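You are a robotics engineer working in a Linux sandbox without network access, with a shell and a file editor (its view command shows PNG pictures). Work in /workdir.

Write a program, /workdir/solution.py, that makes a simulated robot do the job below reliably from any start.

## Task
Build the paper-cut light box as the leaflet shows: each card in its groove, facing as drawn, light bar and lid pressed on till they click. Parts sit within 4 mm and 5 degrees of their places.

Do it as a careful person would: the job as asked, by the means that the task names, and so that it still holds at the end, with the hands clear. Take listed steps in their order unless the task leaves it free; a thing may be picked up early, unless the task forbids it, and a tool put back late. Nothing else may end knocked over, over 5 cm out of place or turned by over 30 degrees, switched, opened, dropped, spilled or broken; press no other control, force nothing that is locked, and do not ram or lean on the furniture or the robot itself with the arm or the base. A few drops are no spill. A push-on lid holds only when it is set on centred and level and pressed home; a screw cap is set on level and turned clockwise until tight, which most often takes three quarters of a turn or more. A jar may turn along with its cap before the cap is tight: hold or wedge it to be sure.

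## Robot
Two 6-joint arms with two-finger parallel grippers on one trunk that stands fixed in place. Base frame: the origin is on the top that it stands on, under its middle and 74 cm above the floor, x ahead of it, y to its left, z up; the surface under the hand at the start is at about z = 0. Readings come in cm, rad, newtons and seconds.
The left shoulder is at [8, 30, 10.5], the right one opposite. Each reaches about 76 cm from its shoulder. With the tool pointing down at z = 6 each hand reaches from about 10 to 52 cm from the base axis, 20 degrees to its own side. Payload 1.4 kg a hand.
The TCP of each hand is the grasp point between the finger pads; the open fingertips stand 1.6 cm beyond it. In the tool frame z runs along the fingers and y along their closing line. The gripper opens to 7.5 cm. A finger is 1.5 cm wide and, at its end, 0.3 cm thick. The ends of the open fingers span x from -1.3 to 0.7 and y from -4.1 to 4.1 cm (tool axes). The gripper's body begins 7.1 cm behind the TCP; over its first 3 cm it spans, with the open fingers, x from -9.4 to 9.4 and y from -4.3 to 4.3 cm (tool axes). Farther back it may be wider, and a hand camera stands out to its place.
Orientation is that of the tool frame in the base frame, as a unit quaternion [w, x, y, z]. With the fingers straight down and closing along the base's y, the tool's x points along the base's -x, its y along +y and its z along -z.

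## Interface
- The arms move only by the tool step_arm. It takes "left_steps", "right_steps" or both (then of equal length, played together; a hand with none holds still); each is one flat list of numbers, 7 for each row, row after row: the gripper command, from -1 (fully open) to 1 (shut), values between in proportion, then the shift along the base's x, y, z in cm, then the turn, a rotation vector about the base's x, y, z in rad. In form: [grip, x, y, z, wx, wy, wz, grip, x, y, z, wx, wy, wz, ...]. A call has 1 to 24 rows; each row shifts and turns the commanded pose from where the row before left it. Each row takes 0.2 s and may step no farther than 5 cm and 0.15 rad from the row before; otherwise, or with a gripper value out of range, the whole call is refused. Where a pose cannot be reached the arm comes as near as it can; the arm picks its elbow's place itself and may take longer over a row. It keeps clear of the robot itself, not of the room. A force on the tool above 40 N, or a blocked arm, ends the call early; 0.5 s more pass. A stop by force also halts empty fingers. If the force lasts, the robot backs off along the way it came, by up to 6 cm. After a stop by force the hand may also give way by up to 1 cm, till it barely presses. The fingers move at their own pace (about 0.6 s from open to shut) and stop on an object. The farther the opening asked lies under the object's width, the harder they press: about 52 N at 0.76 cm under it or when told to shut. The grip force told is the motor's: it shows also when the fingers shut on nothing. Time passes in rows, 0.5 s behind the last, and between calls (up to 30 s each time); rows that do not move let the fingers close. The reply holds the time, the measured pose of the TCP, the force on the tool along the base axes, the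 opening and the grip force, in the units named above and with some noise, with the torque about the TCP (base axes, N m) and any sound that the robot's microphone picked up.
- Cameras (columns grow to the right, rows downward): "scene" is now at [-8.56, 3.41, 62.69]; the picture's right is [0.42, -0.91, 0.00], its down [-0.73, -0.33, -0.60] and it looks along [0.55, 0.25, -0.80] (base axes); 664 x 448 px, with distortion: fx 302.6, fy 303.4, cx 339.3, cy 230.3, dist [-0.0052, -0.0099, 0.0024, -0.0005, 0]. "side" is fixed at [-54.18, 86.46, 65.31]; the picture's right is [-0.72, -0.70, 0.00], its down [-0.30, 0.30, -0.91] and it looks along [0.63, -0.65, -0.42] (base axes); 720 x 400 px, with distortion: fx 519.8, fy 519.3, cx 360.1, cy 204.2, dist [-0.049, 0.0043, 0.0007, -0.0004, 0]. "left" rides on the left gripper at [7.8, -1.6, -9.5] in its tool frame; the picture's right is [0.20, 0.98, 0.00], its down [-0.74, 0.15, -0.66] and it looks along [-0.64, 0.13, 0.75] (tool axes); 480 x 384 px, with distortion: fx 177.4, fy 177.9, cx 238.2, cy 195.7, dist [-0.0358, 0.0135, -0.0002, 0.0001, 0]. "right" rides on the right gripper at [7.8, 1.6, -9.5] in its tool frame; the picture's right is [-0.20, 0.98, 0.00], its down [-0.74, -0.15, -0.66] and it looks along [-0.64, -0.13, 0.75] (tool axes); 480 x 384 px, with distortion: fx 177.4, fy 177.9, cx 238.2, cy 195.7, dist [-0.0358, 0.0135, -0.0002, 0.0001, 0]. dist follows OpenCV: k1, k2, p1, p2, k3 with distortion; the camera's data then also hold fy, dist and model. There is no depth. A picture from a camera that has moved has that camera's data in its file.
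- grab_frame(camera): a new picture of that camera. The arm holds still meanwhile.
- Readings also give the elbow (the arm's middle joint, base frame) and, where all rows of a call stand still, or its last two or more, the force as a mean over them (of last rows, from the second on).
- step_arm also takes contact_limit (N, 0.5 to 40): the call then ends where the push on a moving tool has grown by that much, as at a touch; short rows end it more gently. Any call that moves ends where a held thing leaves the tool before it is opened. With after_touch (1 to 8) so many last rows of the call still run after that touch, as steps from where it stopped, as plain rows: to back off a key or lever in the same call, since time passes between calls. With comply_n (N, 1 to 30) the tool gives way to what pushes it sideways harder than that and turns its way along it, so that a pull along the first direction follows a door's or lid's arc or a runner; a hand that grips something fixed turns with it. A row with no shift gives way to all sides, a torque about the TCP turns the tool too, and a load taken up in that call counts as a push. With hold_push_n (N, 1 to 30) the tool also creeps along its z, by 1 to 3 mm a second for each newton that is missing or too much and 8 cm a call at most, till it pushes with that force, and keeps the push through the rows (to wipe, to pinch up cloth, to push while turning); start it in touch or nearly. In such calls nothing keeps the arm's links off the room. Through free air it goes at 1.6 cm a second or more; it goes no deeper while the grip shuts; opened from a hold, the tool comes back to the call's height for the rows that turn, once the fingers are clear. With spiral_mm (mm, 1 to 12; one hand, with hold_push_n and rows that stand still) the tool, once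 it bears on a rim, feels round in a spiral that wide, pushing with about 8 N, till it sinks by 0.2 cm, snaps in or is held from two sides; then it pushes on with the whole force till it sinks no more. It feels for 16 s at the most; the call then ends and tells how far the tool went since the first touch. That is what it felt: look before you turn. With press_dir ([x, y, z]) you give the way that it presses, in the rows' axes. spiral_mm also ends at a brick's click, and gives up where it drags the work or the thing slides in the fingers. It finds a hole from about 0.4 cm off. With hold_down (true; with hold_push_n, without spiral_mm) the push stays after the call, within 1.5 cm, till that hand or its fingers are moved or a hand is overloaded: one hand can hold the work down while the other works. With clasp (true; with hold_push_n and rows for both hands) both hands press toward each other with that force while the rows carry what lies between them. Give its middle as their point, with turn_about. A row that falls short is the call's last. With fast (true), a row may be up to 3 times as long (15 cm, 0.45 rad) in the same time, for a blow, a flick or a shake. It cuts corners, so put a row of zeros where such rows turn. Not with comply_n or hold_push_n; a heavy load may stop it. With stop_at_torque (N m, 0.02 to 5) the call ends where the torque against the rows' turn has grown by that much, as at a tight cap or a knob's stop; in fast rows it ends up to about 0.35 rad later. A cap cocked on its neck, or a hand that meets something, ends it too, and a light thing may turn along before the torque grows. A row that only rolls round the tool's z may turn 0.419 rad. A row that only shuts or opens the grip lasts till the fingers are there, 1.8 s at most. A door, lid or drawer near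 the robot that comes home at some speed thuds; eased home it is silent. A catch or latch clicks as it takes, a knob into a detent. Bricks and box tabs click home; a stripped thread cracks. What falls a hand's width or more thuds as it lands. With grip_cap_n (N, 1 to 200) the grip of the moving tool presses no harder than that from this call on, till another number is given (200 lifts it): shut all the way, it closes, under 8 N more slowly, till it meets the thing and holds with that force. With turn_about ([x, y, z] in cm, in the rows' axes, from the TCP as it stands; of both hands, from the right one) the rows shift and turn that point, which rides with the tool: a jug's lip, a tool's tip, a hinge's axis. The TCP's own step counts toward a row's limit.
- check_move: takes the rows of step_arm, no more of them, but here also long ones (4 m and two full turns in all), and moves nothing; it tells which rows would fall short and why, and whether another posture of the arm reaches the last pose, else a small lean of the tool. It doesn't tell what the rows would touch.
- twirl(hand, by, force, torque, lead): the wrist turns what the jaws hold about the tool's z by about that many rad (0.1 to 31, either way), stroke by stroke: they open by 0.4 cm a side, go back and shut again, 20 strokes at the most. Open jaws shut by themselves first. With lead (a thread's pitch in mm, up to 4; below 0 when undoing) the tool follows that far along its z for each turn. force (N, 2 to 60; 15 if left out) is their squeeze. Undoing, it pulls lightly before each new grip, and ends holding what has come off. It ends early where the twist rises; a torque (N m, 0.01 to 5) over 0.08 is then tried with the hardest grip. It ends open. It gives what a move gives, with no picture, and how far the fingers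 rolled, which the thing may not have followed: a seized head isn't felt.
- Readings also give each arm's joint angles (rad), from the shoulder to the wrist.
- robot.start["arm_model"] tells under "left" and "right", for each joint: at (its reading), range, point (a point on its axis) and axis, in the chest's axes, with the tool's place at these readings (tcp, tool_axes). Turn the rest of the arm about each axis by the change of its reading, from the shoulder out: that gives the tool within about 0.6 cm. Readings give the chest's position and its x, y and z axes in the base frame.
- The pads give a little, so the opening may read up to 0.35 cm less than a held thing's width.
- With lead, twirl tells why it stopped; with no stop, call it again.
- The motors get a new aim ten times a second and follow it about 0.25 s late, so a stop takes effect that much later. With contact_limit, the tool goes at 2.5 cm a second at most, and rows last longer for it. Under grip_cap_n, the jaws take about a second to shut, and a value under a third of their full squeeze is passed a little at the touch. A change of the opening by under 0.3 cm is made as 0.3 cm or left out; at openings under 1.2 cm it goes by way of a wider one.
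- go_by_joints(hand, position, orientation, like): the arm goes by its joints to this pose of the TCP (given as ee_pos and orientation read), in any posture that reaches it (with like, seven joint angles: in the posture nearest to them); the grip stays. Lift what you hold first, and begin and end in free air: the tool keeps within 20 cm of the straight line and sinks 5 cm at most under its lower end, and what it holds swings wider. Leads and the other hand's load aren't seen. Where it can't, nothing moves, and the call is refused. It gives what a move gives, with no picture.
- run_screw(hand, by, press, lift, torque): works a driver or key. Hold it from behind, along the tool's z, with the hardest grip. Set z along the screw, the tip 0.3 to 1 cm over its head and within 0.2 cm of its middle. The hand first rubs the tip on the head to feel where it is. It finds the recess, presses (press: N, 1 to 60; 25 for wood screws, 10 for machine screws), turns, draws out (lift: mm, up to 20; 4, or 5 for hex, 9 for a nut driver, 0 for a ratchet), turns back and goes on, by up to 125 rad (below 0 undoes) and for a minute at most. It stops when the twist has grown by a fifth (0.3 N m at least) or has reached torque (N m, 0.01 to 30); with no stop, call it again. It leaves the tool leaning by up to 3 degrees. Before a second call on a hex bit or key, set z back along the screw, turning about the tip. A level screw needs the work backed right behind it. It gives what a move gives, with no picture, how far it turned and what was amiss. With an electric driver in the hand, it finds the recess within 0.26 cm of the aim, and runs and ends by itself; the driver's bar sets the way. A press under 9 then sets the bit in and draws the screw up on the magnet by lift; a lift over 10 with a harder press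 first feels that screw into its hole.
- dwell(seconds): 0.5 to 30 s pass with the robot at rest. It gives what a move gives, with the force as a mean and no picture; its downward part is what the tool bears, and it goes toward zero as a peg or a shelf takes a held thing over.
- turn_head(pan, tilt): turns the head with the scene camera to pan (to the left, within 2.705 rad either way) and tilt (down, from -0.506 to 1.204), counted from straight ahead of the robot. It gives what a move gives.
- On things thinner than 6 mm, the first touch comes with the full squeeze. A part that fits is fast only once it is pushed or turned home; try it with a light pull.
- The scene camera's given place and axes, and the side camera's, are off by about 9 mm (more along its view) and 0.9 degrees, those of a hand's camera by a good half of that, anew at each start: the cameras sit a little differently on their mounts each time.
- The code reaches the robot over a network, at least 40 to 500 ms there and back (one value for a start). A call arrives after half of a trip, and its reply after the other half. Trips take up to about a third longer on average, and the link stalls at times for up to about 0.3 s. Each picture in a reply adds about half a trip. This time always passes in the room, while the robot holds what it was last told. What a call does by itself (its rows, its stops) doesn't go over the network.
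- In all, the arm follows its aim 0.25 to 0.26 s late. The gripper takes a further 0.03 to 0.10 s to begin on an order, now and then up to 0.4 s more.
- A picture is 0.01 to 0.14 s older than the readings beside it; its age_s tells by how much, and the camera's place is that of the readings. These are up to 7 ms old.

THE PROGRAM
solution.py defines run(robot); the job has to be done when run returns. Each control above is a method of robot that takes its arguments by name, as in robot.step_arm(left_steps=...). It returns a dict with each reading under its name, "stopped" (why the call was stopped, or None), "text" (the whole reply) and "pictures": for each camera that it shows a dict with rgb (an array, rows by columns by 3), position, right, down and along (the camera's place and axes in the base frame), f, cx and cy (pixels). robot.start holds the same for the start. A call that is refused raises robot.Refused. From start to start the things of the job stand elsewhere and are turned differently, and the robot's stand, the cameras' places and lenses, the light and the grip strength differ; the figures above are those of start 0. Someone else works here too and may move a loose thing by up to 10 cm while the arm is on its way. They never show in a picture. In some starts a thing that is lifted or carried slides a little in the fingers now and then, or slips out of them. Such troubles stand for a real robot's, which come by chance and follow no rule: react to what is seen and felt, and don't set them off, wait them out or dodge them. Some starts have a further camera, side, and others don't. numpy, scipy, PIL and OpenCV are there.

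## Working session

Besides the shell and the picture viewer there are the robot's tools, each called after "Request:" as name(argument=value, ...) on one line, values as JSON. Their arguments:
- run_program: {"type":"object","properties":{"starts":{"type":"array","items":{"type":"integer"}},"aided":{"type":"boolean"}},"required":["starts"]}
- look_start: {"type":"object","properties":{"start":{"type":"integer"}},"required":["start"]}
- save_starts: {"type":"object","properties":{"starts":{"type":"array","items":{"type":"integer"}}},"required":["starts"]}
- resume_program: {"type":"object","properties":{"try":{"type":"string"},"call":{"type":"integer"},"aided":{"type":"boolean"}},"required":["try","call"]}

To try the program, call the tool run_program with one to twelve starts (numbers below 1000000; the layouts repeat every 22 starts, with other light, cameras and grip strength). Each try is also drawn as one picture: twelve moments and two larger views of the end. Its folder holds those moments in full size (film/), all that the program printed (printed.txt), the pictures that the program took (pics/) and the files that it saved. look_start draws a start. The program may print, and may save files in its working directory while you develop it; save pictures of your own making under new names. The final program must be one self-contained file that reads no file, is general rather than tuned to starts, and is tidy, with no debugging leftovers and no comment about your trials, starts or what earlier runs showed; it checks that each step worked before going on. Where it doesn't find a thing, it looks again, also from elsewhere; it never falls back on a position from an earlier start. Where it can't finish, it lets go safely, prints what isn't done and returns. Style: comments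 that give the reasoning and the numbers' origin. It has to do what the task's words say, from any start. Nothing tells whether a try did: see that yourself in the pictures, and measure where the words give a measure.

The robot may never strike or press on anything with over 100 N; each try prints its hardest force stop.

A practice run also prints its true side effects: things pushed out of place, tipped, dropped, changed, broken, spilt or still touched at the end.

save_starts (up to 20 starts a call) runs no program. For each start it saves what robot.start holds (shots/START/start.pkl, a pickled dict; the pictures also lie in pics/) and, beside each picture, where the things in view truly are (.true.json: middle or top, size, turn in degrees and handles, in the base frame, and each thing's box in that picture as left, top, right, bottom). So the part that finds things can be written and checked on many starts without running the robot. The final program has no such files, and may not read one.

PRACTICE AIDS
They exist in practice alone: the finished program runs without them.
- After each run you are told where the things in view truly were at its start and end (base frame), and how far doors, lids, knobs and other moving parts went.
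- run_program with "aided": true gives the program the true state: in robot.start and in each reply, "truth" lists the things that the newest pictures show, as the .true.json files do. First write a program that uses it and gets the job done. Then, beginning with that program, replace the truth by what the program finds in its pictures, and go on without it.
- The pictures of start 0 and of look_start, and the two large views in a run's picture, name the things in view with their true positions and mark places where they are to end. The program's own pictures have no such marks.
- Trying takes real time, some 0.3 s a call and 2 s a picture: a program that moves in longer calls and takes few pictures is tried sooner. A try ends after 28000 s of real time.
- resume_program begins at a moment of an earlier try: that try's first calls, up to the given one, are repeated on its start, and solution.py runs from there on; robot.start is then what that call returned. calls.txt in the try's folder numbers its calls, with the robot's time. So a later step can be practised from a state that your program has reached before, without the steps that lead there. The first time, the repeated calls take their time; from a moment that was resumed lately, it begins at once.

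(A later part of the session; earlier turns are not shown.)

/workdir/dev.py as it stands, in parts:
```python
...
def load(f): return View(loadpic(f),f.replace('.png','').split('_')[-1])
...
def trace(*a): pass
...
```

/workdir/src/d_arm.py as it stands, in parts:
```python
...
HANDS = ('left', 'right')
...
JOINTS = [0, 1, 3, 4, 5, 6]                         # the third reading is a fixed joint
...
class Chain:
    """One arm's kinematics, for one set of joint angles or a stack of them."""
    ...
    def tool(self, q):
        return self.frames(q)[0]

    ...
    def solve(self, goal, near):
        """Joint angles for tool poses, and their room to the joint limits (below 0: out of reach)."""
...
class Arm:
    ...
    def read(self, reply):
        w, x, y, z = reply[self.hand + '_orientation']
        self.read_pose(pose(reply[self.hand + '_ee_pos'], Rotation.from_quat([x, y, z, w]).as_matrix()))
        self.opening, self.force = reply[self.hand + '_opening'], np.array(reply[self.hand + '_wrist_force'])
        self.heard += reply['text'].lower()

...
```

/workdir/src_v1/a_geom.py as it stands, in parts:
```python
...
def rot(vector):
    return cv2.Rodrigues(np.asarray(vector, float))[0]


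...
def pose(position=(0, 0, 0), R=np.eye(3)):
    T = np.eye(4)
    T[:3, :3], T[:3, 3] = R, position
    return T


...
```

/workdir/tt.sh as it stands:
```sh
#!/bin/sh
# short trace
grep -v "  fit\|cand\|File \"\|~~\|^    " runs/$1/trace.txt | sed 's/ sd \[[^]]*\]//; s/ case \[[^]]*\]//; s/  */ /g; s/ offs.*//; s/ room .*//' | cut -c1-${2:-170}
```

Request:
run_program(starts=[0,1,3,4,6,7,8,9,11,12,13,14], aided=false)

```text
start 0: the program ran to its end; ended at 369 s after 259 calls; force stops 0; side effects: lb hills is still touched; picture: runs/015_start0/film.png
truly, at the start (base frame, cm): scalloped mount middle [27.3, 33.5, 5.9], turned -90.0 degrees; grass layer middle [32.4, 33.5, 5.9], turned -90.0 degrees; owl layer middle [18.3, -7.5, 5.9], turned -90.0 degrees; tree layer middle [22.8, 33.5, 5.9], turned -90.0 degrees; fir layer middle [28.2, -7.5, 5.9], turned -90.0 degrees; hill layer middle [23.4, -7.5, 5.9], turned -90.0 degrees; sky layer middle [37.0, 33.5, 5.9], turned -90.0 degrees; battery light bar middle [17.7, 32.1, 1.7], turned -86.0 degrees; light box lid middle [38.7, -7.4, 2.4], turned -89.0 degrees; washi tape roll middle [42.9, -41.0, 1.7], turned -90.0 degrees; pink page frame middle [27.5, -29.5, 1.9], turned -90.0 degrees; light box case middle [25.0, 13.0, 6.2], turned -90.0 degrees; sequin pot middle [42.9, -49.0, 2.0], turned -90.0 degrees; teal cover front middle [26.9, -46.9, 3.3], turned to 12.0 degrees (shut 90.0, open 0.0); light box leaflet middle [59.5, 14.9, 13.3], turned -90.0 degrees; teal cover spine middle [26.9, -54.8, 1.9], turned to -0.0 degrees (shut 90.0, open 0.0)
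truly, at the end (base frame, cm): scalloped mount middle [27.3, 33.5, 5.9], turned -90.0 degrees; grass layer middle [32.4, 33.5, 5.9], turned -90.0 degrees; owl layer middle [18.3, -7.5, 5.9], turned -90.0 degrees; tree layer middle [22.8, 33.5, 5.9], turned -90.0 degrees; fir layer middle [28.2, -7.5, 5.9], turned -90.0 degrees; hill layer middle [36.6, -30.7, 17.8], turned 180.0 degrees; sky layer middle [27.0, 13.0, 6.3], turned -90.0 degrees; battery light bar middle [28.9, 13.0, 10.4], turned 90.0 degrees; light box lid middle [38.7, -7.4, 2.4], turned -89.0 degrees; pink page frame middle [27.5, -29.5, 1.9], turned -90.0 degrees; washi tape roll middle [42.9, -41.0, 1.7], turned -90.0 degrees; light box case middle [25.0, 13.0, 6.2], turned -90.0 degrees; teal cover front middle [26.9, -46.9, 3.3], turned to 12.0 degrees (shut 90.0, open 0.0); sequin pot middle [42.9, -49.0, 2.0], turned -90.0 degrees; light box leaflet middle [59.5, 14.9, 13.3], turned -90.0 degrees; teal cover spine middle [26.9, -54.8, 1.9], turned to -0.0 degrees (shut 90.0, open 0.0)
truly, parts that move: teal cover front turns from 90 (shut) to 0 (open) degrees: 12 at the start, 12 to 12 on the way, 12 at the end; teal cover spine turns from 90 (shut) to 0 (open) degrees: -0 at the start, -0 to -0 on the way, -0 at the end
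Trying again, as the hill stays [0.1 0.1 0.7] cm off its way.
Trying again, as the hill stays [0.1 0.1 0.7] cm off its way.
Trying again, as the hill stays [0.4 0.2 1. ] cm off its way.
Trying again, as the hill stays [0.4 0.6 1.3] cm off its way.
Trying again, as the hill stays [0.  0.2 0.8] cm off its way.
Not fitted: hill, fir, tree, owl, grass, mount, lid, as the hill stays [0.3 0.6 1.3] cm off its way.

start 1: the program ran to its end; ended at 493 s after 135 calls; force stops 0; side effects: none; picture: runs/015_start1/film.png
truly, at the start (base frame, cm): scalloped mount middle [27.3, 33.5, 5.9], turned -90.0 degrees; grass layer middle [32.4, 33.5, 5.9], turned -90.0 degrees; owl layer middle [18.3, -7.5, 5.9], turned -90.0 degrees; tree layer middle [22.8, 33.5, 5.9], turned -90.0 degrees; fir layer middle [28.2, -7.5, 5.9], turned -90.0 degrees; hill layer middle [23.4, -7.5, 5.9], turned -90.0 degrees; sky layer middle [37.0, 33.5, 5.9], turned -90.0 degrees; battery light bar middle [19.8, 33.2, 1.7], turned -87.0 degrees; light box lid middle [39.4, -4.7, 2.4], turned -93.0 degrees; washi tape roll middle [42.9, -41.0, 1.7], turned -90.0 degrees; pink page frame middle [27.5, -29.5, 1.9], turned -90.0 degrees; sequin pot middle [42.9, -49.0, 2.0], turned -90.0 degrees; light box case middle [25.0, 13.0, 6.2], turned -90.0 degrees; teal cover front middle [26.9, -46.9, 3.3], turned to 12.0 degrees (shut 90.0, open 0.0); light box leaflet middle [58.6, 13.0, 13.3], turned -90.0 degrees; teal cover spine middle [26.9, -54.8, 1.9], turned to -0.0 degrees (shut 90.0, open 0.0)
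truly, at the end (base frame, cm): scalloped mount middle [27.3, 33.5, 5.9], turned -90.0 degrees; grass layer middle [32.4, 33.5, 5.9], turned -90.0 degrees; owl layer middle [18.3, -7.5, 5.9], turned -90.0 degrees; tree layer middle [22.9, 33.5, 5.9], turned -90.0 degrees; fir layer middle [28.2, -7.5, 5.9], turned -90.0 degrees; hill layer middle [23.4, -7.5, 5.9], turned -90.0 degrees; sky layer middle [37.0, 33.5, 5.9], turned -90.0 degrees; battery light bar middle [29.6, 12.9, 11.3], turned -84.0 degrees; light box lid middle [39.4, -4.7, 2.4], turned -93.0 degrees; pink page frame middle [27.5, -29.5, 1.9], turned -90.0 degrees; washi tape roll middle [42.9, -41.0, 1.7], turned -90.0 degrees; teal cover front middle [26.9, -46.9, 3.3], turned to 12.0 degrees (shut 90.0, open 0.0); light box case middle [25.0, 13.0, 6.2], turned -90.0 degrees; sequin pot middle [42.9, -49.0, 2.0], turned -90.0 degrees; light box leaflet middle [58.6, 13.0, 13.3], turned -90.0 degrees; teal cover spine middle [26.9, -54.8, 1.9], turned to -0.0 degrees (shut 90.0, open 0.0)
truly, parts that move: teal cover front turns from 90 (shut) to 0 (open) degrees: 12 at the start, 12 to 12 on the way, 12 at the end; teal cover spine turns from 90 (shut) to 0 (open) degrees: -0 at the start, -0 to -0 on the way, -0 at the end
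Trying again, as there is no free place for the bar.
Trying again, as the bar is not in the fingers.
Trying again, as the bar was not found.
Trying again, as the bar was not found.
Trying again, as the bar was not found.
Not fitted: bar, sky, hill, fir, tree, owl, grass, mount, lid, as the bar was not found.

start 3: the program ran to its end; ended at 525 s after 315 calls; force stops 0; side effects: lb hills is still touched; picture: runs/015_start3/film.png
truly, at the start (base frame, cm): scalloped mount middle [27.3, 33.5, 5.9], turned -90.0 degrees; grass layer middle [32.4, 33.5, 5.9], turned -90.0 degrees; owl layer middle [18.3, -7.5, 5.9], turned -90.0 degrees; tree layer middle [22.8, 33.5, 5.9], turned -90.0 degrees; fir layer middle [28.2, -7.5, 5.9], turned -90.0 degrees; hill layer middle [23.4, -7.5, 5.9], turned -90.0 degrees; sky layer middle [37.0, 33.5, 5.9], turned -90.0 degrees; battery light bar middle [17.6, 43.3, 1.7], turned 113.0 degrees; light box lid middle [39.7, -7.0, 2.4], turned -91.0 degrees; washi tape roll middle [42.9, -41.0, 1.7], turned -90.0 degrees; pink page frame middle [27.5, -29.5, 1.9], turned -90.0 degrees; sequin pot middle [42.9, -49.0, 2.0], turned -90.0 degrees; light box case middle [25.0, 13.0, 6.2], turned -90.0 degrees; teal cover front middle [26.9, -46.9, 3.3], turned to 12.0 degrees (shut 90.0, open 0.0); light box leaflet middle [59.5, 11.0, 13.3], turned -89.0 degrees; teal cover spine middle [26.9, -54.8, 1.9], turned to -0.0 degrees (shut 90.0, open 0.0)
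truly, at the end (base frame, cm): scalloped mount middle [27.3, 33.5, 5.9], turned -90.0 degrees; grass layer middle [32.4, 33.5, 5.9], turned -90.0 degrees; owl layer middle [18.3, -7.5, 5.9], turned -90.0 degrees; tree layer middle [22.8, 33.5, 5.9], turned -90.0 degrees; fir layer middle [28.2, -7.5, 5.9], turned -90.0 degrees; hill layer middle [25.7, 12.7, 15.7], turned -91.0 degrees; sky layer middle [27.1, 13.0, 6.3], turned -90.0 degrees; battery light bar middle [28.9, 13.0, 10.4], turned -90.0 degrees; light box lid middle [39.7, -7.0, 2.4], turned -91.0 degrees; light box case middle [25.0, 13.0, 6.2], turned -90.0 degrees; light box leaflet middle [59.5, 11.0, 13.3], turned -89.0 degrees
truly, parts that move: teal cover front turns from 90 (shut) to 0 (open) degrees: 12 at the start, 12 to 12 on the way, 12 at the end; teal cover spine turns from 90 (shut) to 0 (open) degrees: -0 at the start, -0 to -0 on the way, -0 at the end
Trying again, as the bar is not where it was.
Trying again, as the bar is not where it was.
Trying again, as the bar is not where it was.
Trying again, as the hill stays [0.  0.2 1.1] cm off its way.
Trying again, as the hill stays [0.  0.1 0.9] cm off its way.
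Trying again, as the hill stays [0.1 0.  0.7] cm off its way.
Trying again, as the hill stays [0.  0.  0.7] cm off its way.
Trying again, as the hill stays [0.1 0.  0.8] cm off its way.
Not fitted: hill, fir, tree, owl, grass, mount, lid, as the hill stays [0.1 0.  0.8] cm off its way.
vel
    arm.follow(np.repeat(Space(self.scene, hand).route(arm.q, q), 2, 0), pace=0.8)
                         ~~~~~~~~~~~~~~~~~~~~~~~~~~~~~^^^^^^^^^^
  File "solution.py", line 951, in route
    raise Trouble('there is no free way for the arm')
<run_path>.Trouble: there is no free way for the arm

start 4: the program ran to its end; ended at 576 s after 184 calls; force stops 0; side effects: none; picture: runs/015_start4/film.png
truly, at the start (base frame, cm): scalloped mount middle [27.3, 33.5, 5.9], turned -90.0 degrees; grass layer middle [32.4, 33.5, 5.9], turned -90.0 degrees; owl layer middle [18.3, -7.5, 5.9], turned -90.0 degrees; tree layer middle [22.8, 33.5, 5.9], turned -90.0 degrees; fir layer middle [28.2, -7.5, 5.9], turned -90.0 degrees; hill layer middle [23.4, -7.5, 5.9], turned -90.0 degrees; sky layer middle [37.0, 33.5, 5.9], turned -90.0 degrees; battery light bar middle [17.6, 39.1, 1.7], turned 73.0 degrees; light box lid middle [39.0, -6.6, 2.4], turned -85.0 degrees; washi tape roll middle [42.9, -41.0, 1.7], turned -90.0 degrees; pink page frame middle [27.5, -29.5, 1.9], turned -90.0 degrees; sequin pot middle [42.9, -49.0, 2.0], turned -90.0 degrees; light box case middle [25.0, 13.0, 6.2], turned -90.0 degrees; teal cover front middle [26.9, -46.9, 3.3], turned to 12.0 degrees (shut 90.0, open 0.0); light box leaflet middle [58.8, 10.6, 13.3], turned -89.0 degrees; teal cover spine middle [26.9, -54.8, 1.9], turned to -0.0 degrees (shut 90.0, open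 0.0)
truly, at the end (base frame, cm): scalloped mount middle [27.3, 33.5, 5.9], turned -90.0 degrees; grass layer middle [32.4, 33.5, 5.9], turned -90.0 degrees; owl layer middle [18.3, -7.5, 5.9], turned -90.0 degrees; tree layer middle [22.8, 33.5, 5.9], turned -90.0 degrees; fir layer middle [28.2, -7.5, 5.9], turned -90.0 degrees; hill layer middle [23.4, -7.5, 5.9], turned -90.0 degrees; sky layer middle [37.0, 33.5, 5.9], turned -90.0 degrees; battery light bar middle [28.9, 13.0, 10.5], turned -90.0 degrees; light box lid middle [39.0, -6.6, 2.4], turned -85.0 degrees; pink page frame middle [27.5, -29.5, 1.9], turned -90.0 degrees; washi tape roll middle [42.9, -41.0, 1.7], turned -90.0 degrees; light box case middle [25.0, 13.0, 6.2], turned -90.0 degrees; teal cover front middle [26.9, -46.9, 3.3], turned to 12.0 degrees (shut 90.0, open 0.0); sequin pot middle [42.9, -49.0, 2.0], turned -90.0 degrees; light box leaflet middle [58.8, 10.6, 13.3], turned -89.0 degrees; teal cover spine middle [26.9, -54.8, 1.9], turned to -0.0 degrees (shut 90.0, open 0.0)
truly, parts that move: teal cover front turns from 90 (shut) to 0 (open) degrees: 12 at the start, 12 to 12 on the way, 12 at the end; teal cover spine turns from 90 (shut) to 0 (open) degrees: -0 at the start, -0 to -0 on the way, -0 at the end
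Trying again, as the bar is not where it was.
Trying again, as the bar is not in the fingers.
Trying again, as the bar is not where it was.
Trying again, as the bar is not where it was.
Trying again, as the bar is not where it was.
Not fitted: bar, sky, hill, fir, tree, owl, grass, mount, lid, as the bar is not where it was.

start 6: the program ran to its end; ended at 632 s after 492 calls; force stops 0; side effects: lb lid is still touched; picture: runs/015_start6/film.png
truly, at the start (base frame, cm): scalloped mount middle [27.3, 33.5, 5.9], turned -90.0 degrees; grass layer middle [32.4, 33.5, 5.9], turned -90.0 degrees; owl layer middle [18.3, -7.5, 5.9], turned -90.0 degrees; tree layer middle [22.8, 33.5, 5.9], turned -90.0 degrees; fir layer middle [28.2, -7.5, 5.9], turned -90.0 degrees; hill layer middle [23.4, -7.5, 5.9], turned -90.0 degrees; sky layer middle [37.0, 33.5, 5.9], turned -90.0 degrees; battery light bar middle [40.8, 40.9, 1.7], turned 80.0 degrees; light box lid middle [39.0, -5.8, 2.4], turned -94.0 degrees; washi tape roll middle [42.9, -41.0, 1.7], turned -90.0 degrees; pink page frame middle [27.5, -29.5, 1.9], turned -90.0 degrees; sequin pot middle [42.9, -49.0, 2.0], turned -90.0 degrees; light box case middle [25.0, 13.0, 6.2], turned -90.0 degrees; teal cover front middle [26.9, -46.9, 3.3], turned to 12.0 degrees (shut 90.0, open 0.0); light box leaflet middle [59.7, 12.9, 13.3], turned -90.0 degrees; teal cover spine middle [26.9, -54.8, 1.9], turned to -0.0 degrees (shut 90.0, open 0.0)
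truly, at the end (base frame, cm): scalloped mount middle [19.3, 13.1, 6.3], turned -90.0 degrees; grass layer middle [20.6, 12.9, 6.3], turned -90.0 degrees; owl layer middle [21.9, 13.0, 6.3], turned -90.0 degrees; tree layer middle [23.2, 12.9, 6.3], turned -90.0 degrees; fir layer middle [24.5, 13.1, 6.3], turned -90.0 degrees; hill layer middle [25.8, 13.1, 6.3], turned -90.0 degrees; sky layer middle [27.1, 13.1, 6.3], turned -90.0 degrees; battery light bar middle [28.9, 13.0, 10.4], turned -90.0 degrees; light box lid middle [26.7, 13.3, 13.0], turned -91.0 degrees; light box case middle [25.0, 13.0, 6.2], turned -90.0 degrees; pink page frame middle [27.5, -29.5, 1.9], turned -90.0 degrees; light box leaflet middle [59.7, 12.9, 13.3], turned -90.0 degrees; washi tape roll middle [42.9, -41.0, 1.7], turned -90.0 degrees; teal cover front middle [26.9, -46.9, 3.3], turned to 12.0 degrees (shut 90.0, open 0.0)
truly, parts that move: teal cover front turns from 90 (shut) to 0 (open) degrees: 12 at the start, 12 to 12 on the way, 12 at the end; teal cover spine turns from 90 (shut) to 0 (open) degrees: -0 at the start, -0 to -0 on the way, -0 at the end
Trying again, as the lid stays [0.  0.2 0.7] cm off its way.
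Trying again, as the lid stays [1.  1.2 0.8] cm off its way.
Trying again, as the lid stays [0.3 0.2 0.7] cm off its way.
Trying again, as there is no free way for the arm.
Trying again, as there is no free way for the arm.
Not fitted: lid, as there is no free way for the arm.
vel
    arm.follow(np.repeat(Space(self.scene, hand).route(arm.q, q), 2, 0), pace=0.8)
                         ~~~~~~~~~~~~~~~~~~~~~~~~~~~~~^^^^^^^^^^
  File "solution.py", line 951, in route
    raise Trouble('there is no free way for the arm')
<run_path>.Trouble: there is no free way for the arm

start 7: the program ran to its end; ended at 652 s after 460 calls; force stops 0; side effects: none; picture: runs/015_start7/film.png
truly, at the start (base frame, cm): scalloped mount middle [27.3, 28.5, 5.9], turned -90.0 degrees; grass layer middle [32.4, 28.5, 5.9], turned -90.0 degrees; owl layer middle [18.3, -12.5, 5.9], turned -90.0 degrees; tree layer middle [22.8, 28.5, 5.9], turned -90.0 degrees; fir layer middle [28.2, -12.5, 5.9], turned -90.0 degrees; hill layer middle [23.4, -12.5, 5.9], turned -90.0 degrees; sky layer middle [37.0, 28.5, 5.9], turned -90.0 degrees; battery light bar middle [41.2, 17.5, 1.7], turned -85.0 degrees; light box lid middle [37.6, -10.9, 2.4], turned -87.0 degrees; pink page frame middle [27.5, -34.5, 1.9], turned -90.0 degrees; washi tape roll middle [42.9, -46.0, 1.7], turned -90.0 degrees; light box case middle [25.0, 8.0, 6.2], turned -90.0 degrees; sequin pot middle [42.9, -54.0, 2.0], turned -90.0 degrees; teal cover front middle [26.9, -51.9, 3.3], turned to 12.0 degrees (shut 90.0, open 0.0); light box leaflet middle [59.4, 7.1, 13.3], turned -90.0 degrees; teal cover spine middle [26.9, -59.8, 1.9], turned to -0.0 degrees (shut 90.0, open 0.0)
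truly, at the end (base frame, cm): scalloped mount middle [19.3, 8.2, 6.3], turned -90.0 degrees; grass layer middle [20.6, 8.1, 6.3], turned -90.0 degrees; owl layer middle [21.8, 8.2, 6.3], turned -90.0 degrees; tree layer middle [23.1, 8.1, 6.3], turned -90.0 degrees; fir layer middle [24.4, 8.1, 6.3], turned -90.0 degrees; hill layer middle [25.8, 8.1, 6.3], turned -90.0 degrees; sky layer middle [27.0, 8.1, 6.3], turned -90.0 degrees; battery light bar middle [28.8, 8.1, 10.4], turned -90.0 degrees; light box lid middle [24.9, 8.1, 12.2], turned -90.0 degrees; pink page frame middle [27.5, -34.5, 1.9], turned -90.0 degrees; washi tape roll middle [42.9, -46.0, 1.7], turned -90.0 degrees; teal cover front middle [26.9, -51.9, 3.3], turned to 12.0 degrees (shut 90.0, open 0.0); sequin pot middle [42.9, -54.0, 2.0], turned -90.0 degrees; light box case middle [24.9, 8.1, 6.2], turned -90.0 degrees; light box leaflet middle [59.4, 7.1, 13.3], turned -90.0 degrees; teal cover spine middle [26.9, -59.8, 1.9], turned to -0.0 degrees (shut 90.0, open 0.0)
truly, parts that move: teal cover front turns from 90 (shut) to 0 (open) degrees: 12 at the start, 12 to 12 on the way, 12 at the end; teal cover spine turns from 90 (shut) to 0 (open) degrees: -0 at the start, -0 to -0 on the way, -0 at the end
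The light box is built.

start 8: the program ran to its end; ended at 426 s after 274 calls; force stops 0; side effects: lb hills is still touched; picture: runs/015_start8/film.png
truly, at the start (base frame, cm): scalloped mount middle [27.3, 33.5, 5.9], turned -90.0 degrees; grass layer middle [32.4, 33.5, 5.9], turned -90.0 degrees; owl layer middle [18.3, -7.5, 5.9], turned -90.0 degrees; tree layer middle [22.8, 33.5, 5.9], turned -90.0 degrees; fir layer middle [28.2, -7.5, 5.9], turned -90.0 degrees; hill layer middle [23.4, -7.5, 5.9], turned -90.0 degrees; sky layer middle [37.0, 33.5, 5.9], turned -90.0 degrees; battery light bar middle [18.1, 33.2, 1.7], turned -82.0 degrees; light box lid middle [37.3, -6.4, 2.4], turned -89.0 degrees; washi tape roll middle [42.9, -41.0, 1.7], turned -90.0 degrees; pink page frame middle [27.5, -29.5, 1.9], turned -90.0 degrees; light box case middle [25.0, 13.0, 6.2], turned -90.0 degrees; sequin pot middle [42.9, -49.0, 2.0], turned -90.0 degrees; teal cover front middle [26.9, -46.9, 3.3], turned to 12.0 degrees (shut 90.0, open 0.0); teal cover spine middle [26.9, -54.8, 1.9], turned to -0.0 degrees (shut 90.0, open 0.0); light box leaflet middle [59.0, 3.3, 13.3], turned -91.0 degrees
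truly, at the end (base frame, cm): scalloped mount middle [27.3, 33.5, 5.9], turned -90.0 degrees; grass layer middle [32.4, 33.5, 5.9], turned -90.0 degrees; owl layer middle [18.3, -7.5, 5.9], turned -90.0 degrees; tree layer middle [22.8, 33.5, 5.9], turned -90.0 degrees; fir layer middle [28.2, -7.5, 5.9], turned -90.0 degrees; hill layer middle [25.7, 12.7, 15.7], turned -90.0 degrees; sky layer middle [27.1, 13.1, 6.3], turned -90.0 degrees; battery light bar middle [28.9, 13.0, 10.4], turned 91.0 degrees; light box lid middle [37.3, -6.4, 2.4], turned -89.0 degrees; light box case middle [25.0, 13.0, 6.2], turned -90.0 degrees; light box leaflet middle [59.0, 3.3, 13.3], turned -91.0 degrees; pink page frame middle [27.5, -29.5, 1.9], turned -90.0 degrees
truly, parts that move: teal cover front turns from 90 (shut) to 0 (open) degrees: 12 at the start, 12 to 12 on the way, 12 at the end; teal cover spine turns from 90 (shut) to 0 (open) degrees: -0 at the start, -0 to -0 on the way, -0 at the end
Trying again, as the hill stays [0.1 0.2 0.7] cm off its way.
Trying again, as the hill stays [0.1 0.1 0.7] cm off its way.
Trying again, as the hill stays [0.1 0.1 0.8] cm off its way.
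Trying again, as the hill stays [0.1 0.1 0.7] cm off its way.
Trying again, as the hill stays [0.1 0.1 0.7] cm off its way.
Not fitted: hill, fir, tree, owl, grass, mount, lid, as the hill stays [0.  0.1 0.7] cm off its way.
vel
    arm.follow(np.repeat(Space(self.scene, hand).route(arm.q, q), 2, 0), pace=0.8)
                         ~~~~~~~~~~~~~~~~~~~~~~~~~~~~~^^^^^^^^^^
  File "solution.py", line 951, in route
    raise Trouble('there is no free way for the arm')
<run_path>.Trouble: there is no free way for the arm

start 9: the program ran to its end; ended at 508 s after 153 calls; force stops 0; side effects: none; picture: runs/015_start9/film.png
truly, at the start (base frame, cm): scalloped mount middle [27.3, 33.5, 5.9], turned -90.0 degrees; grass layer middle [32.4, 33.5, 5.9], turned -90.0 degrees; owl layer middle [18.3, -7.5, 5.9], turned -90.0 degrees; tree layer middle [22.8, 33.5, 5.9], turned -90.0 degrees; fir layer middle [28.2, -7.5, 5.9], turned -90.0 degrees; hill layer middle [23.4, -7.5, 5.9], turned -90.0 degrees; sky layer middle [37.0, 33.5, 5.9], turned -90.0 degrees; battery light bar middle [19.3, 40.6, 1.7], turned -89.0 degrees; light box lid middle [39.1, -7.5, 2.4], turned -90.0 degrees; pink page frame middle [27.5, -29.5, 1.9], turned -90.0 degrees; washi tape roll middle [42.9, -41.0, 1.7], turned -90.0 degrees; sequin pot middle [42.9, -49.0, 2.0], turned -90.0 degrees; light box case middle [25.0, 13.0, 6.2], turned -90.0 degrees; teal cover front middle [26.9, -46.9, 3.3], turned to 12.0 degrees (shut 90.0, open 0.0); light box leaflet middle [58.6, 13.0, 13.3], turned -90.0 degrees; teal cover spine middle [26.9, -54.8, 1.9], turned to -0.0 degrees (shut 90.0, open 0.0)
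truly, at the end (base frame, cm): scalloped mount middle [27.3, 33.5, 5.9], turned -90.0 degrees; grass layer middle [32.4, 33.5, 5.9], turned -90.0 degrees; owl layer middle [18.3, -7.5, 5.9], turned -90.0 degrees; tree layer middle [22.8, 33.5, 5.9], turned -90.0 degrees; fir layer middle [28.2, -7.5, 5.9], turned -90.0 degrees; hill layer middle [23.4, -7.5, 5.9], turned -90.0 degrees; sky layer middle [37.0, 33.5, 5.9], turned -90.0 degrees; battery light bar middle [28.9, 13.0, 10.5], turned -90.0 degrees; light box lid middle [39.1, -7.5, 2.4], turned -90.0 degrees; pink page frame middle [27.5, -29.5, 1.9], turned -90.0 degrees; washi tape roll middle [42.9, -41.0, 1.7], turned -90.0 degrees; light box case middle [25.0, 13.0, 6.2], turned -90.0 degrees; teal cover front middle [26.9, -46.9, 3.3], turned to 12.0 degrees (shut 90.0, open 0.0); sequin pot middle [42.9, -49.0, 2.0], turned -90.0 degrees; light box leaflet middle [58.6, 13.0, 13.3], turned -90.0 degrees; teal cover spine middle [26.9, -54.8, 1.9], turned to -0.0 degrees (shut 90.0, open 0.0)
truly, parts that move: teal cover front turns from 90 (shut) to 0 (open) degrees: 12 at the start, 12 to 12 on the way, 12 at the end; teal cover spine turns from 90 (shut) to 0 (open) degrees: -0 at the start, -0 to -0 on the way, -0 at the end
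Trying again, as the bar stays [0.1 0.3 1.1] cm off its way.
Trying again, as the bar is not in the fingers.
Trying again, as the bar was not found.
Trying again, as the bar was not found.
Trying again, as the bar was not found.
Not fitted: bar, sky, hill, fir, tree, owl, grass, mount, lid, as the bar was not found.

start 11: the program ran to its end; ended at 250 s after 83 calls; force stops 0; side effects: none; picture: runs/015_start11/film.png
truly, at the start (base frame, cm): scalloped mount middle [27.3, 33.5, 5.9], turned -90.0 degrees; grass layer middle [32.4, 33.5, 5.9], turned -90.0 degrees; owl layer middle [18.3, -7.5, 5.9], turned -90.0 degrees; tree layer middle [22.8, 33.5, 5.9], turned -90.0 degrees; fir layer middle [28.2, -7.5, 5.9], turned -90.0 degrees; hill layer middle [23.4, -7.5, 5.9], turned -90.0 degrees; sky layer middle [37.0, 33.5, 5.9], turned -90.0 degrees; battery light bar middle [26.0, 23.7, 1.7], turned 4.0 degrees; light box lid middle [38.4, -6.2, 2.4], turned -89.0 degrees; washi tape roll middle [42.9, -41.0, 1.7], turned -90.0 degrees; pink page frame middle [27.5, -29.5, 1.9], turned -90.0 degrees; sequin pot middle [42.9, -49.0, 2.0], turned -90.0 degrees; light box case middle [25.0, 13.0, 6.2], turned -90.0 degrees; light box leaflet middle [59.5, 15.1, 13.3], turned -90.0 degrees; teal cover front middle [26.9, -46.9, 3.3], turned to 12.0 degrees (shut 90.0, open 0.0); teal cover spine middle [26.9, -54.8, 1.9], turned to -0.0 degrees (shut 90.0, open 0.0)
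truly, at the end (base frame, cm): scalloped mount middle [27.3, 33.5, 5.9], turned -90.0 degrees; grass layer middle [32.4, 33.5, 5.9], turned -90.0 degrees; owl layer middle [18.3, -7.5, 5.9], turned -90.0 degrees; tree layer middle [22.8, 33.5, 5.9], turned -90.0 degrees; fir layer middle [28.2, -7.5, 5.9], turned -90.0 degrees; hill layer middle [23.4, -7.5, 5.9], turned -90.0 degrees; sky layer middle [37.0, 33.5, 5.9], turned -90.0 degrees; battery light bar middle [26.0, 23.7, 1.7], turned 4.0 degrees; light box lid middle [38.4, -6.2, 2.4], turned -89.0 degrees; pink page frame middle [27.5, -29.5, 1.9], turned -90.0 degrees; washi tape roll middle [42.9, -41.0, 1.7], turned -90.0 degrees; light box case middle [25.0, 13.0, 6.2], turned -90.0 degrees; teal cover front middle [26.9, -46.9, 3.3], turned to 12.0 degrees (shut 90.0, open 0.0); sequin pot middle [42.9, -49.0, 2.0], turned -90.0 degrees; light box leaflet middle [59.5, 15.1, 13.3], turned -90.0 degrees; teal cover spine middle [26.9, -54.8, 1.9], turned to -0.0 degrees (shut 90.0, open 0.0)
truly, parts that move: teal cover front turns from 90 (shut) to 0 (open) degrees: 12 at the start, 12 to 12 on the way, 12 at the end; teal cover spine turns from 90 (shut) to 0 (open) degrees: -0 at the start, -0 to -0 on the way, -0 at the end
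Trying again, as the bar is not where it was.
Trying again, as the bar is not where it was.
Trying again, as the bar is not where it was.
Trying again, as the bar is not where it was.
Trying again, as the bar is not where it was.
Not fitted: bar, sky, hill, fir, tree, owl, grass, mount, lid, as the bar is not where it was.

start 12: the program ran to its end; ended at 540 s after 155 calls; force stops 0; side effects: none; picture: runs/015_start12/film.png
truly, at the start (base frame, cm): scalloped mount middle [27.3, 33.5, 5.9], turned -90.0 degrees; grass layer middle [32.4, 33.5, 5.9], turned -90.0 degrees; owl layer middle [18.3, -7.5, 5.9], turned -90.0 degrees; tree layer middle [22.8, 33.5, 5.9], turned -90.0 degrees; fir layer middle [28.2, -7.5, 5.9], turned -90.0 degrees; hill layer middle [23.4, -7.5, 5.9], turned -90.0 degrees; sky layer middle [37.0, 33.5, 5.9], turned -90.0 degrees; battery light bar middle [17.5, 29.7, 1.7], turned -96.0 degrees; light box lid middle [38.9, -6.2, 2.4], turned -94.0 degrees; washi tape roll middle [42.9, -41.0, 1.7], turned -90.0 degrees; pink page frame middle [27.5, -29.5, 1.9], turned -90.0 degrees; sequin pot middle [42.9, -49.0, 2.0], turned -90.0 degrees; light box case middle [25.0, 13.0, 6.2], turned -90.0 degrees; teal cover front middle [26.9, -46.9, 3.3], turned to 12.0 degrees (shut 90.0, open 0.0); light box leaflet middle [58.6, 13.0, 13.3], turned -90.0 degrees; teal cover spine middle [26.9, -54.8, 1.9], turned to -0.0 degrees (shut 90.0, open 0.0)
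truly, at the end (base frame, cm): scalloped mount middle [27.3, 33.5, 5.9], turned -90.0 degrees; grass layer middle [32.4, 33.5, 5.9], turned -90.0 degrees; owl layer middle [18.3, -7.5, 5.9], turned -90.0 degrees; tree layer middle [22.8, 33.5, 5.9], turned -90.0 degrees; fir layer middle [28.2, -7.5, 5.9], turned -90.0 degrees; hill layer middle [23.4, -7.5, 5.9], turned -90.0 degrees; sky layer middle [37.0, 33.5, 5.9], turned -90.0 degrees; battery light bar middle [27.6, 12.7, 11.4], turned -101.0 degrees; light box lid middle [38.9, -6.2, 2.4], turned -94.0 degrees; pink page frame middle [27.5, -29.5, 1.9], turned -90.0 degrees; washi tape roll middle [42.9, -41.0, 1.7], turned -90.0 degrees; light box case middle [25.0, 13.0, 6.2], turned -90.0 degrees; teal cover front middle [26.9, -46.9, 3.3], turned to 12.0 degrees (shut 90.0, open 0.0); sequin pot middle [42.9, -49.0, 2.0], turned -90.0 degrees; light box leaflet middle [58.6, 13.0, 13.3], turned -90.0 degrees; teal cover spine middle [26.9, -54.8, 1.9], turned to -0.0 degrees (shut 90.0, open 0.0)
truly, parts that move: teal cover front turns from 90 (shut) to 0 (open) degrees: 12 at the start, 12 to 12 on the way, 12 at the end; teal cover spine turns from 90 (shut) to 0 (open) degrees: -0 at the start, -0 to -0 on the way, -0 at the end
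Trying again, as the bar is not in the fingers.
Trying again, as the bar was not found.
Trying again, as the bar was not found.
Trying again, as the bar was not found.
Trying again, as the bar was not found.
Not fitted: bar, sky, hill, fir, tree, owl, grass, mount, lid, as the bar was not found.

start 13: the program ran to its end; ended at 746 s after 508 calls; force stops 0; side effects: none; picture: runs/015_start13/film.png
truly, at the start (base frame, cm): scalloped mount middle [27.3, 33.5, 5.9], turned -90.0 degrees; grass layer middle [32.4, 33.5, 5.9], turned -90.0 degrees; owl layer middle [18.3, -7.5, 5.9], turned -90.0 degrees; tree layer middle [22.8, 33.5, 5.9], turned -90.0 degrees; fir layer middle [28.2, -7.5, 5.9], turned -90.0 degrees; hill layer middle [23.4, -7.5, 5.9], turned -90.0 degrees; sky layer middle [37.0, 33.5, 5.9], turned -90.0 degrees; battery light bar middle [38.9, 17.2, 1.7], turned 62.0 degrees; light box lid middle [37.7, -5.7, 2.4], turned -93.0 degrees; washi tape roll middle [42.9, -41.0, 1.7], turned -90.0 degrees; pink page frame middle [27.5, -29.5, 1.9], turned -90.0 degrees; light box leaflet middle [58.7, 16.2, 13.3], turned -90.0 degrees; sequin pot middle [42.9, -49.0, 2.0], turned -90.0 degrees; light box case middle [25.0, 13.0, 6.2], turned -90.0 degrees; teal cover front middle [26.9, -46.9, 3.3], turned to 12.0 degrees (shut 90.0, open 0.0); teal cover spine middle [26.9, -54.8, 1.9], turned to -0.0 degrees (shut 90.0, open 0.0)
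truly, at the end (base frame, cm): scalloped mount middle [19.3, 13.0, 6.3], turned -90.0 degrees; grass layer middle [20.6, 13.1, 6.3], turned -90.0 degrees; owl layer middle [21.9, 12.9, 6.3], turned -90.0 degrees; tree layer middle [23.2, 13.1, 6.3], turned -90.0 degrees; fir layer middle [24.4, 12.9, 6.3], turned -90.0 degrees; hill layer middle [25.7, 13.0, 6.3], turned -90.0 degrees; sky layer middle [27.1, 13.0, 6.3], turned -90.0 degrees; light box lid middle [25.0, 13.0, 12.2], turned -90.0 degrees; pink page frame middle [27.5, -29.5, 1.9], turned -90.0 degrees; washi tape roll middle [42.9, -41.0, 1.7], turned -90.0 degrees; light box case middle [25.0, 13.0, 6.2], turned -90.0 degrees; teal cover front middle [26.9, -46.9, 3.3], turned to 12.0 degrees (shut 90.0, open 0.0); light box leaflet middle [58.7, 16.2, 13.3], turned -90.0 degrees; sequin pot middle [42.9, -49.0, 2.0], turned -90.0 degrees; teal cover spine middle [26.9, -54.8, 1.9], turned to -0.0 degrees (shut 90.0, open 0.0); book box project board middle [31.5, -58.0, 0.9], turned -90.0 degrees
truly, parts that move: teal cover front turns from 90 (shut) to 0 (open) degrees: 12 at the start, 12 to 12 on the way, 12 at the end; teal cover spine turns from 90 (shut) to 0 (open) degrees: -0 at the start, -0 to -0 on the way, -0 at the end
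Trying again, as no hand can get at the bar.
Trying again, as no hand can get at the bar.
Trying again, as no hand can get at the bar.
Trying again, as the lid stays [0.5 0.2 0.5] cm off its way.
The light box is built.

start 14: the program ran to its end; ended at 666 s after 429 calls; force stops 0; side effects: none; picture: runs/015_start14/film.png
truly, at the start (base frame, cm): scalloped mount middle [27.3, 33.5, 5.9], turned -90.0 degrees; grass layer middle [32.4, 33.5, 5.9], turned -90.0 degrees; owl layer middle [18.3, -7.5, 5.9], turned -90.0 degrees; tree layer middle [22.8, 33.5, 5.9], turned -90.0 degrees; fir layer middle [28.2, -7.5, 5.9], turned -90.0 degrees; hill layer middle [23.4, -7.5, 5.9], turned -90.0 degrees; sky layer middle [37.0, 33.5, 5.9], turned -90.0 degrees; battery light bar middle [43.0, 30.8, 1.7], turned 88.0 degrees; light box lid middle [37.6, -6.2, 2.4], turned -91.0 degrees; washi tape roll middle [42.9, -41.0, 1.7], turned -90.0 degrees; pink page frame middle [27.5, -29.5, 1.9], turned -90.0 degrees; sequin pot middle [42.9, -49.0, 2.0], turned -90.0 degrees; light box case middle [25.0, 13.0, 6.2], turned -90.0 degrees; teal cover front middle [26.9, -46.9, 3.3], turned to 12.0 degrees (shut 90.0, open 0.0); light box leaflet middle [58.6, 13.0, 13.3], turned -90.0 degrees; teal cover spine middle [26.9, -54.8, 1.9], turned to -0.0 degrees (shut 90.0, open 0.0)
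truly, at the end (base frame, cm): scalloped mount middle [19.3, 13.1, 6.3], turned -90.0 degrees; grass layer middle [20.6, 13.0, 6.3], turned -90.0 degrees; owl layer middle [21.9, 13.1, 6.3], turned -90.0 degrees; tree layer middle [23.2, 13.2, 6.3], turned -90.0 degrees; fir layer middle [24.5, 13.0, 6.3], turned -90.0 degrees; hill layer middle [25.7, 13.1, 6.3], turned -90.0 degrees; sky layer middle [27.1, 13.1, 6.3], turned -90.0 degrees; battery light bar middle [28.9, 13.1, 10.4], turned 90.0 degrees; light box lid middle [25.0, 13.1, 12.2], turned -90.0 degrees; pink page frame middle [27.5, -29.5, 1.9], turned -90.0 degrees; washi tape roll middle [42.9, -41.0, 1.7], turned -90.0 degrees; light box case middle [25.0, 13.1, 6.2], turned -90.0 degrees; teal cover front middle [26.9, -46.9, 3.3], turned to 12.0 degrees (shut 90.0, open 0.0); sequin pot middle [42.9, -49.0, 2.0], turned -90.0 degrees; light box leaflet middle [58.6, 13.0, 13.3], turned -90.0 degrees; teal cover spine middle [26.9, -54.8, 1.9], turned to -0.0 degrees (shut 90.0, open 0.0)
truly, parts that move: teal cover front turns from 90 (shut) to 0 (open) degrees: 12 at the start, 12 to 12 on the way, 12 at the end; teal cover spine turns from 90 (shut) to 0 (open) degrees: -0 at the start, -0 to -0 on the way, -0 at the end
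Trying again, as the bar is not where it was.
The light box is built.
```

```bash
cd /workdir; for s in 0 8; do ./tt.sh 015_start$s 200 | sed -n '/== grip hill/,$p' | head -24; done
```

```text
[115 193s] == grip hill right yaw 90 tilt 26 y 0.0 lean 0 worth 11.3
[118 200s] grasp miss [ 1.16 -0.25 2.58 -0.23 -0.04 -0.07]
[120 202s] grasp miss [ 0.55 -0.07 1.37 0.44 -0.29 -0.39]
[122 204s] grasp miss [ 0.94 -0.21 1.55 -0.14 0.22 0.93]
[124 205s] grasp miss [ 0.82 0.32 1.47 -0.2 -0.25 -0.35]
[126 208s] grasp miss [ 0.06 -0.25 0.05 0.28 0.08 -0.11]
[128 209s] grasp miss [-0.24 0.07 -0.18 0.29 -0.31 -0.12]
[130 211s] grasp miss [ 0.16 0.09 0.14 -0.35 0.28 -0.08]
[132 214s] opening 0.11
[135 216s] held hill ends [ -2.41 -27.68 -7.86] [ -2.31 -13.68 -7.87] rot [-0.07 -0.32 -0.4 ] F [-0.6 0.7 -4.6] 0.11
[138 221s] held hill ends [ 0.28 -6.57 1.57] [0.2 7.33 3.23] rot [ 6.82 -4.25 0.09] F [ -4.8 -10.2 -8.6] 0.11
[141 223s] held hill ends [-0.01 -7.04 0.24] [-0.03 6.91 1.44] rot [ 4.89 -3.58 -0.07] F [ 7. 10. 9.3] 0.11
[141 223s] line up [0.08 0.29 0.72]
[144 229s] held hill ends [ 0.16 -6.74 0.83] [0.1 7.18 2.31] rot [ 6.08 -4.33 0.01] F [-0.3 0.6 -0.2] 0.11
[144 229s] line up [0.2 0.01 0.15]
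[147 234s] held hill ends [ 0.04 -6.68 0.62] [-0.08 7.24 2.12] rot [ 6.15 -3.97 0.25] F [ 1.9 1.2 -0.2] 0.11
[147 234s] line up [0.04 0.07 0.08]
[151 238s] held hill ends [-0.01 -6.89 -1.06] [-0.1 7.04 0.39] rot [ 5.95 -1.93 0.28] F [ 5. 11.1 7.5] 0.11
[151 238s] line up [0.05 0.17 0.17]
[154 239s] held hill ends [-0.01 -6.9 -1.09] [-0.1 7.03 0.38] rot [ 6.05 -1.69 0.3 ] F [5. 8.5 5.7] 0.11
[154 239s] line up [0.05 0.16 0.19]
[157 242s] held hill ends [ 0.04 -6.96 -1.18] [ 0.07 7.02 -0.51] rot [ 2.77 -1.42 -0.16] F [ -5.9 -10.9 -8.9] 0.11
[157 242s] line up [0.08 0.11 0.7 ]
[157 242s] TROUBLE the hill stays [0.1 0.1 0.7] cm off its way
[110 197s] == grip hill right yaw 90 tilt 24 y -1.0 lean 0 worth 11.3
[113 204s] grasp miss [ 1.31 0.3 2.45 -0.66 -0.03 -0.01]
[115 206s] grasp miss [ 0.73 0.14 1.5 -0.12 -0.19 0.03]
[117 208s] grasp miss [-0.05 0.09 -0.01 -0.1 -0.04 0. ]
[119 211s] opening 0.1
[122 214s] held hill ends [ -2.69 -27.65 -8.04] [ -2.75 -13.65 -8.04] rot [-0.02 0.79 0.22] F [-0.8 1.3 -4.8] 0.1
[125 219s] held hill ends [-0.12 -6.65 1.01] [-0.17 7.27 2.44] rot [ 5.84 -3.61 0.05] F [-4.7 -9.5 -8.2] 0.1
[128 222s] held hill ends [ 0.09 -6.75 0.05] [-0.06 7.19 1.24] rot [ 4.91 -3.73 0.48] F [ 5.6 11.4 7.8] 0.1
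[128 222s] line up [0.09 0.02 0.92]
[131 228s] held hill ends [-0.04 -7.01 0.51] [-0.1 6.92 1.86] rot [ 5.51 -3.76 0.06] F [1.1 3.2 2.1] 0.1
[131 228s] line up [0.04 0.26 0.3 ]
[134 234s] held hill ends [-0.17 -6.89 0.64] [-0.19 7.04 2.05] rot [ 5.79 -3.84 -0.09] F [2.5 4.8 2.6] 0.1
[134 234s] line up [0.17 0.14 0.11]
[137 240s] held hill ends [-0.12 -6.74 0.53] [-0.2 7.19 1.91] rot [ 5.66 -3.87 0.13] F [3.6 4.6 2.8] 0.1
[137 240s] line up [0.12 0.02 0.25]
[141 244s] held hill ends [ 0.06 -6.87 -0.86] [-0.06 7.04 0.66] rot [ 6.24 -2.3 0.35] F [ 4.6 10.6 6.8] 0.1
[141 244s] line up [0.06 0.19 0.1 ]
[144 247s] held hill ends [ 0.02 -6.94 -0.93] [-0.08 6.98 0.55] rot [ 6.05 -2.18 0.29] F [3.8 8.9 4.6] 0.1
[144 247s] line up [0.03 0.12 0.03]
[147 250s] held hill ends [-0.03 -6.87 -1.21] [ 0.07 7.11 -0.5 ] rot [ 2.9 -1.37 -0.46] F [-4. -9.8 -6.9] 0.1
[147 250s] line up [0.08 0.2 0.71]
[147 250s] TROUBLE the hill stays [0.1 0.2 0.7] cm off its way
[151 255s] held hill ends [-0.07 -6.73 1.68] [-0.26 7.18 3.29] rot [ 6.61 -4.17 0.53] F [ 0.2 0.1 -3.9] 0.1
[154 258s] held hill ends [ 0.06 -6.7 0.59] [0.03 7.22 2.01] rot [ 5.86 -4.11 -0.09] F [ 7.5 11. 8.1] 0.1
```

```bash
cd /workdir && cat > t25.py <<'E'
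exec(open('dev.py').read())
def load_calls(d):
    ims,rec,start=pickle.load(open('runs/'+d+'/trace.pkl','rb'))
    ch={h:Chain(start,h) for h in HANDS}; cmd={h:ch[h].tool(ch[h].at) for h in HANDS}; aim={h:ch[h].at for h in HANDS}; q={h:ch[h].at for h in HANDS}; out=[]
    for i,(k,kw,r) in enumerate(rec):
        if k=='step_arm':
            h='left' if 'left_steps' in kw else 'right'; rows=np.reshape(kw[h+'_steps'],(-1,7)); A=[aim[h]]
            for row in rows:
                cmd[h]=pose(cmd[h][:3,3]+row[1:4],rot(row[4:])@cmd[h][:3,:3]); aim[h]=ch[h].solve(cmd[h],aim[h])[0]; A.append(aim[h])
            w,x,y,z=r[h+'_orientation']; R=pose(r[h+'_ee_pos'],Rotation.from_quat([x,y,z,w]).as_matrix()); q0=q[h]; q[h]=ch[h].solve(R,aim[h])[0]
            out.append(dict(i=i+1,h=h,A=np.array(A),q0=q0,q=q[h],qr=np.array(r[h+'_joint angles'])[JOINTS],F=np.array(r[h+'_wrist_force']),T=np.array(r[h+'_torque']),pos=R[:3,3],op=r[h+'_opening'],grip=rows[-1,0],t=r['clock'],text=r['text']))
            if 'out of reach' in r['text'] or r['stopped']: print(d,i+1,'reset'); cmd[h]=R; aim[h]=q[h]
    return ch,out
if __name__=='__main__':
    D={d.split('/')[-1]:load_calls(d.split('/')[-1]) for d in sorted(glob.glob('runs/%s_*'%sys.argv[1]))}
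    pickle.dump({k:v[1] for k,v in D.items()},open('calls%s.pkl'%sys.argv[1],'wb'))
E
python3 t25.py 015; python3 -c "import matplotlib; print(matplotlib.__version__)"; python3 - <<'E'
import pickle,numpy as np
np.set_printoptions(precision=0,suppress=True,linewidth=200,formatter={'float':lambda x:'%5.0f'%x})
D=pickle.load(open('/workdir/calls015.pkl','rb'))
for c in D['015_start0']:
    if 115<c['i']<200 and c['h']=='right': print(c['i'],'%2d'%len(c['A']),'dq',(c['q']-c['q0'])*1e3,'lag',(c['A'][-1]-c['q'])*1e3,'F',c['F'],'T',c['T']*100)
E
```

```text
116  4 dq [   -7   -14    16     8     4     7] lag [   -2    -0    -6    14     9     8] F [    2    -0     1] T [   -2    -6     6]
117 18 dq [  807   -73   411  -212  -345  -730] lag [    5   -21    17   -29   -16   -15] F [    5     4     3] T [  -20     7    -9]
119  6 dq [  -11    17    40   -44    -6    -3] lag [   -6    19    16   -25   -18   -17] F [   -2     0     3] T [  -19     6   -11]
121  6 dq [   19   -18     2    -7     8    -4] lag [    0   -14   -25   -20    14   -12] F [    0    -0    -4] T [   -2    21    -3]
123  5 dq [  -19    22   -14     4     1    10] lag [   -9    17   -18    17   -19    17] F [   -4    -1    -3] T [    0   -15     2]
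125  7 dq [   15   -16    78   -67    -7     4] lag [    1   -20    17   -24   -20     1] F [    6     3     3] T [  -16     2     2]
127  5 dq [  -14    12     4    -7     4   -12] lag [   -9    14     6   -20     9   -15] F [   -2    -1     2] T [   -5    17    -6]
129  5 dq [   10   -12    -8    -1     3    12] lag [    6   -22   -22   -13    18    13] F [    2    -2    -4] T [   -1     5     8]
131  4 dq [    0     1    -2     1     2     0] lag [    5   -23   -20   -14    16    13] F [    2    -1    -4] T [   -1     9     9]
132  4 dq [    6    -3     0     2     3     3] lag [   -1   -20   -20   -16    13    10] F [    1    -0     0] T [    8    -1    16]
133  9 dq [  -11    -8   -95   104    -2    -2] lag [   -6   -13   -29    27     9    -5] F [   -1     1    -5] T [   13   -10     2]
136 16 dq [  307   685 -1211   318   125   281] lag [    6    26   -27    29    15    19] F [   -5   -10    -9] T [   17    -4    12]
139  6 dq [    3   -18    83   -37     5     6] lag [    9   -29     0   -20    19    15] F [    7    10     9] T [  -14    12    14]
142 22 dq [   -3   -14     2   -11    -3    -4] lag [   -0    -4   -10     3    -3     0] F [   -0     1    -0] T [    0    -1     0]
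145 22 dq [    1    -1    10    -6    -7    -2] lag [   -0    -4   -15     8     1     1] F [    2     1    -0] T [    0     2    -1]
148  6 dq [  -11   -15    72   -42   -13     4] lag [  -10   -28     4   -20   -26    -6] F [    5    10     7] T [  -18     0    -7]
149  4 dq [  -13    -1    20   -13   -26    -9] lag [   -9   -36    17   -22   -20   -16] F [    5    11     8] T [  -15     8   -13]
152  4 dq [   -3    -0     2    -0    -6    -1] lag [   -8   -39    17    -7    -2    -6] F [    5     8     6] T [   -6    -1    -8]
155 10 dq [   19   109  -174   117    33     7] lag [    7    29   -31    33    17    15] F [   -6   -11    -9] T [   19    -2    14]
158  9 dq [  -24   -51    29   -28   -44     8] lag [   -6   -37    12   -30   -17    14] F [    5     9     7] T [  -15    -2     1]
159  4 dq [   36   -29   -21    13    58   -10] lag [    6   -16   -42    41    19   -16] F [    2     4    -0] T [   18     4    -4]
162  7 dq [   -7   -19    78   -40     8     0] lag [   -6   -24     1   -19    13    -9] F [    3     8     6] T [   -4    17     2]
165 22 dq [    3     5   -15    -2   -12     6] lag [   -1    -9     5    -6    -2    -4] F [    1     2     1] T [    0     4     1]
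168 22 dq [   -0    -2    26    -7     0    -6] lag [   -1    -8   -13    -1    -0     1] F [    2     4     2] T [   -4     5     0]
171 22 dq [   -1    -7    -4    -8    -1     2] lag [    0    -0   -16     8     1     1] F [    1     2     2] T [    0     1     2]
174  7 dq [  -16    -4    62   -34   -22    -3] lag [   -6   -37    15   -30   -17   -12] F [    5    11     8] T [  -20     3   -11]
175  4 dq [  -13   -14    41   -28   -22     1] lag [   -5   -31     6   -17   -14   -13] F [    6    11     8] T [  -18     6   -14]
178 10 dq [   23   107  -165   114    34    -3] lag [    5    36   -45    38    15   -14] F [   -6   -12    -9] T [   17     4    -2]
181  9 dq [  -21   -49    19   -30   -42     2] lag [   -7   -38    19   -32   -20    13] F [    4     9     7] T [  -18    -1     6]
182  4 dq [   34   -15   -41    34    57     4] lag [    6   -20   -35    32    16    14] F [   -0    -1    -6] T [   18    -1    14]
185  7 dq [  -11   -14    79   -42     5    -1] lag [   -6   -30     0   -22    14    -1] F [    6    11     8] T [   -8    14     5]
188 22 dq [    4    -4   -19    -1   -13    -3] lag [    2    -4    -2    -0    -1    -0] F [    0     2     2] T [   -6    -3     0]
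191 22 dq [    4     2     6     5     1    -1] lag [    1     2   -10     1     1     1] F [    0    -0     0] T [    2     7     5]
194  7 dq [  -11   -14    65   -39   -21     2] lag [   -8   -26    21   -32   -19    -6] F [    5     9     8] T [  -31    -1    -8]
195  5 dq [  -11   -17    27   -18   -21    -6] lag [  -10   -18    27   -29   -18   -18] F [    6    10    10] T [  -37     5   -12]
198  6 dq [   -1    34  -107    69    -3    -6] lag [   -6    14    -7    15   -18   -13] F [   -9    -9    -9] T [    9   -12   -13]
199  4 dq [   33    24   -67    38    49    10] lag [    2    35   -42    35    17    16] F [   -5   -10    -9] T [   16    -7    16]Traceback (most recent call last):
  File "<string>", line 1, in <module>
    import matplotlib; print(matplotlib.__version__)
    ^^^^^^^^^^^^^^^^^
ModuleNotFoundError: No module named 'matplotlib'
```

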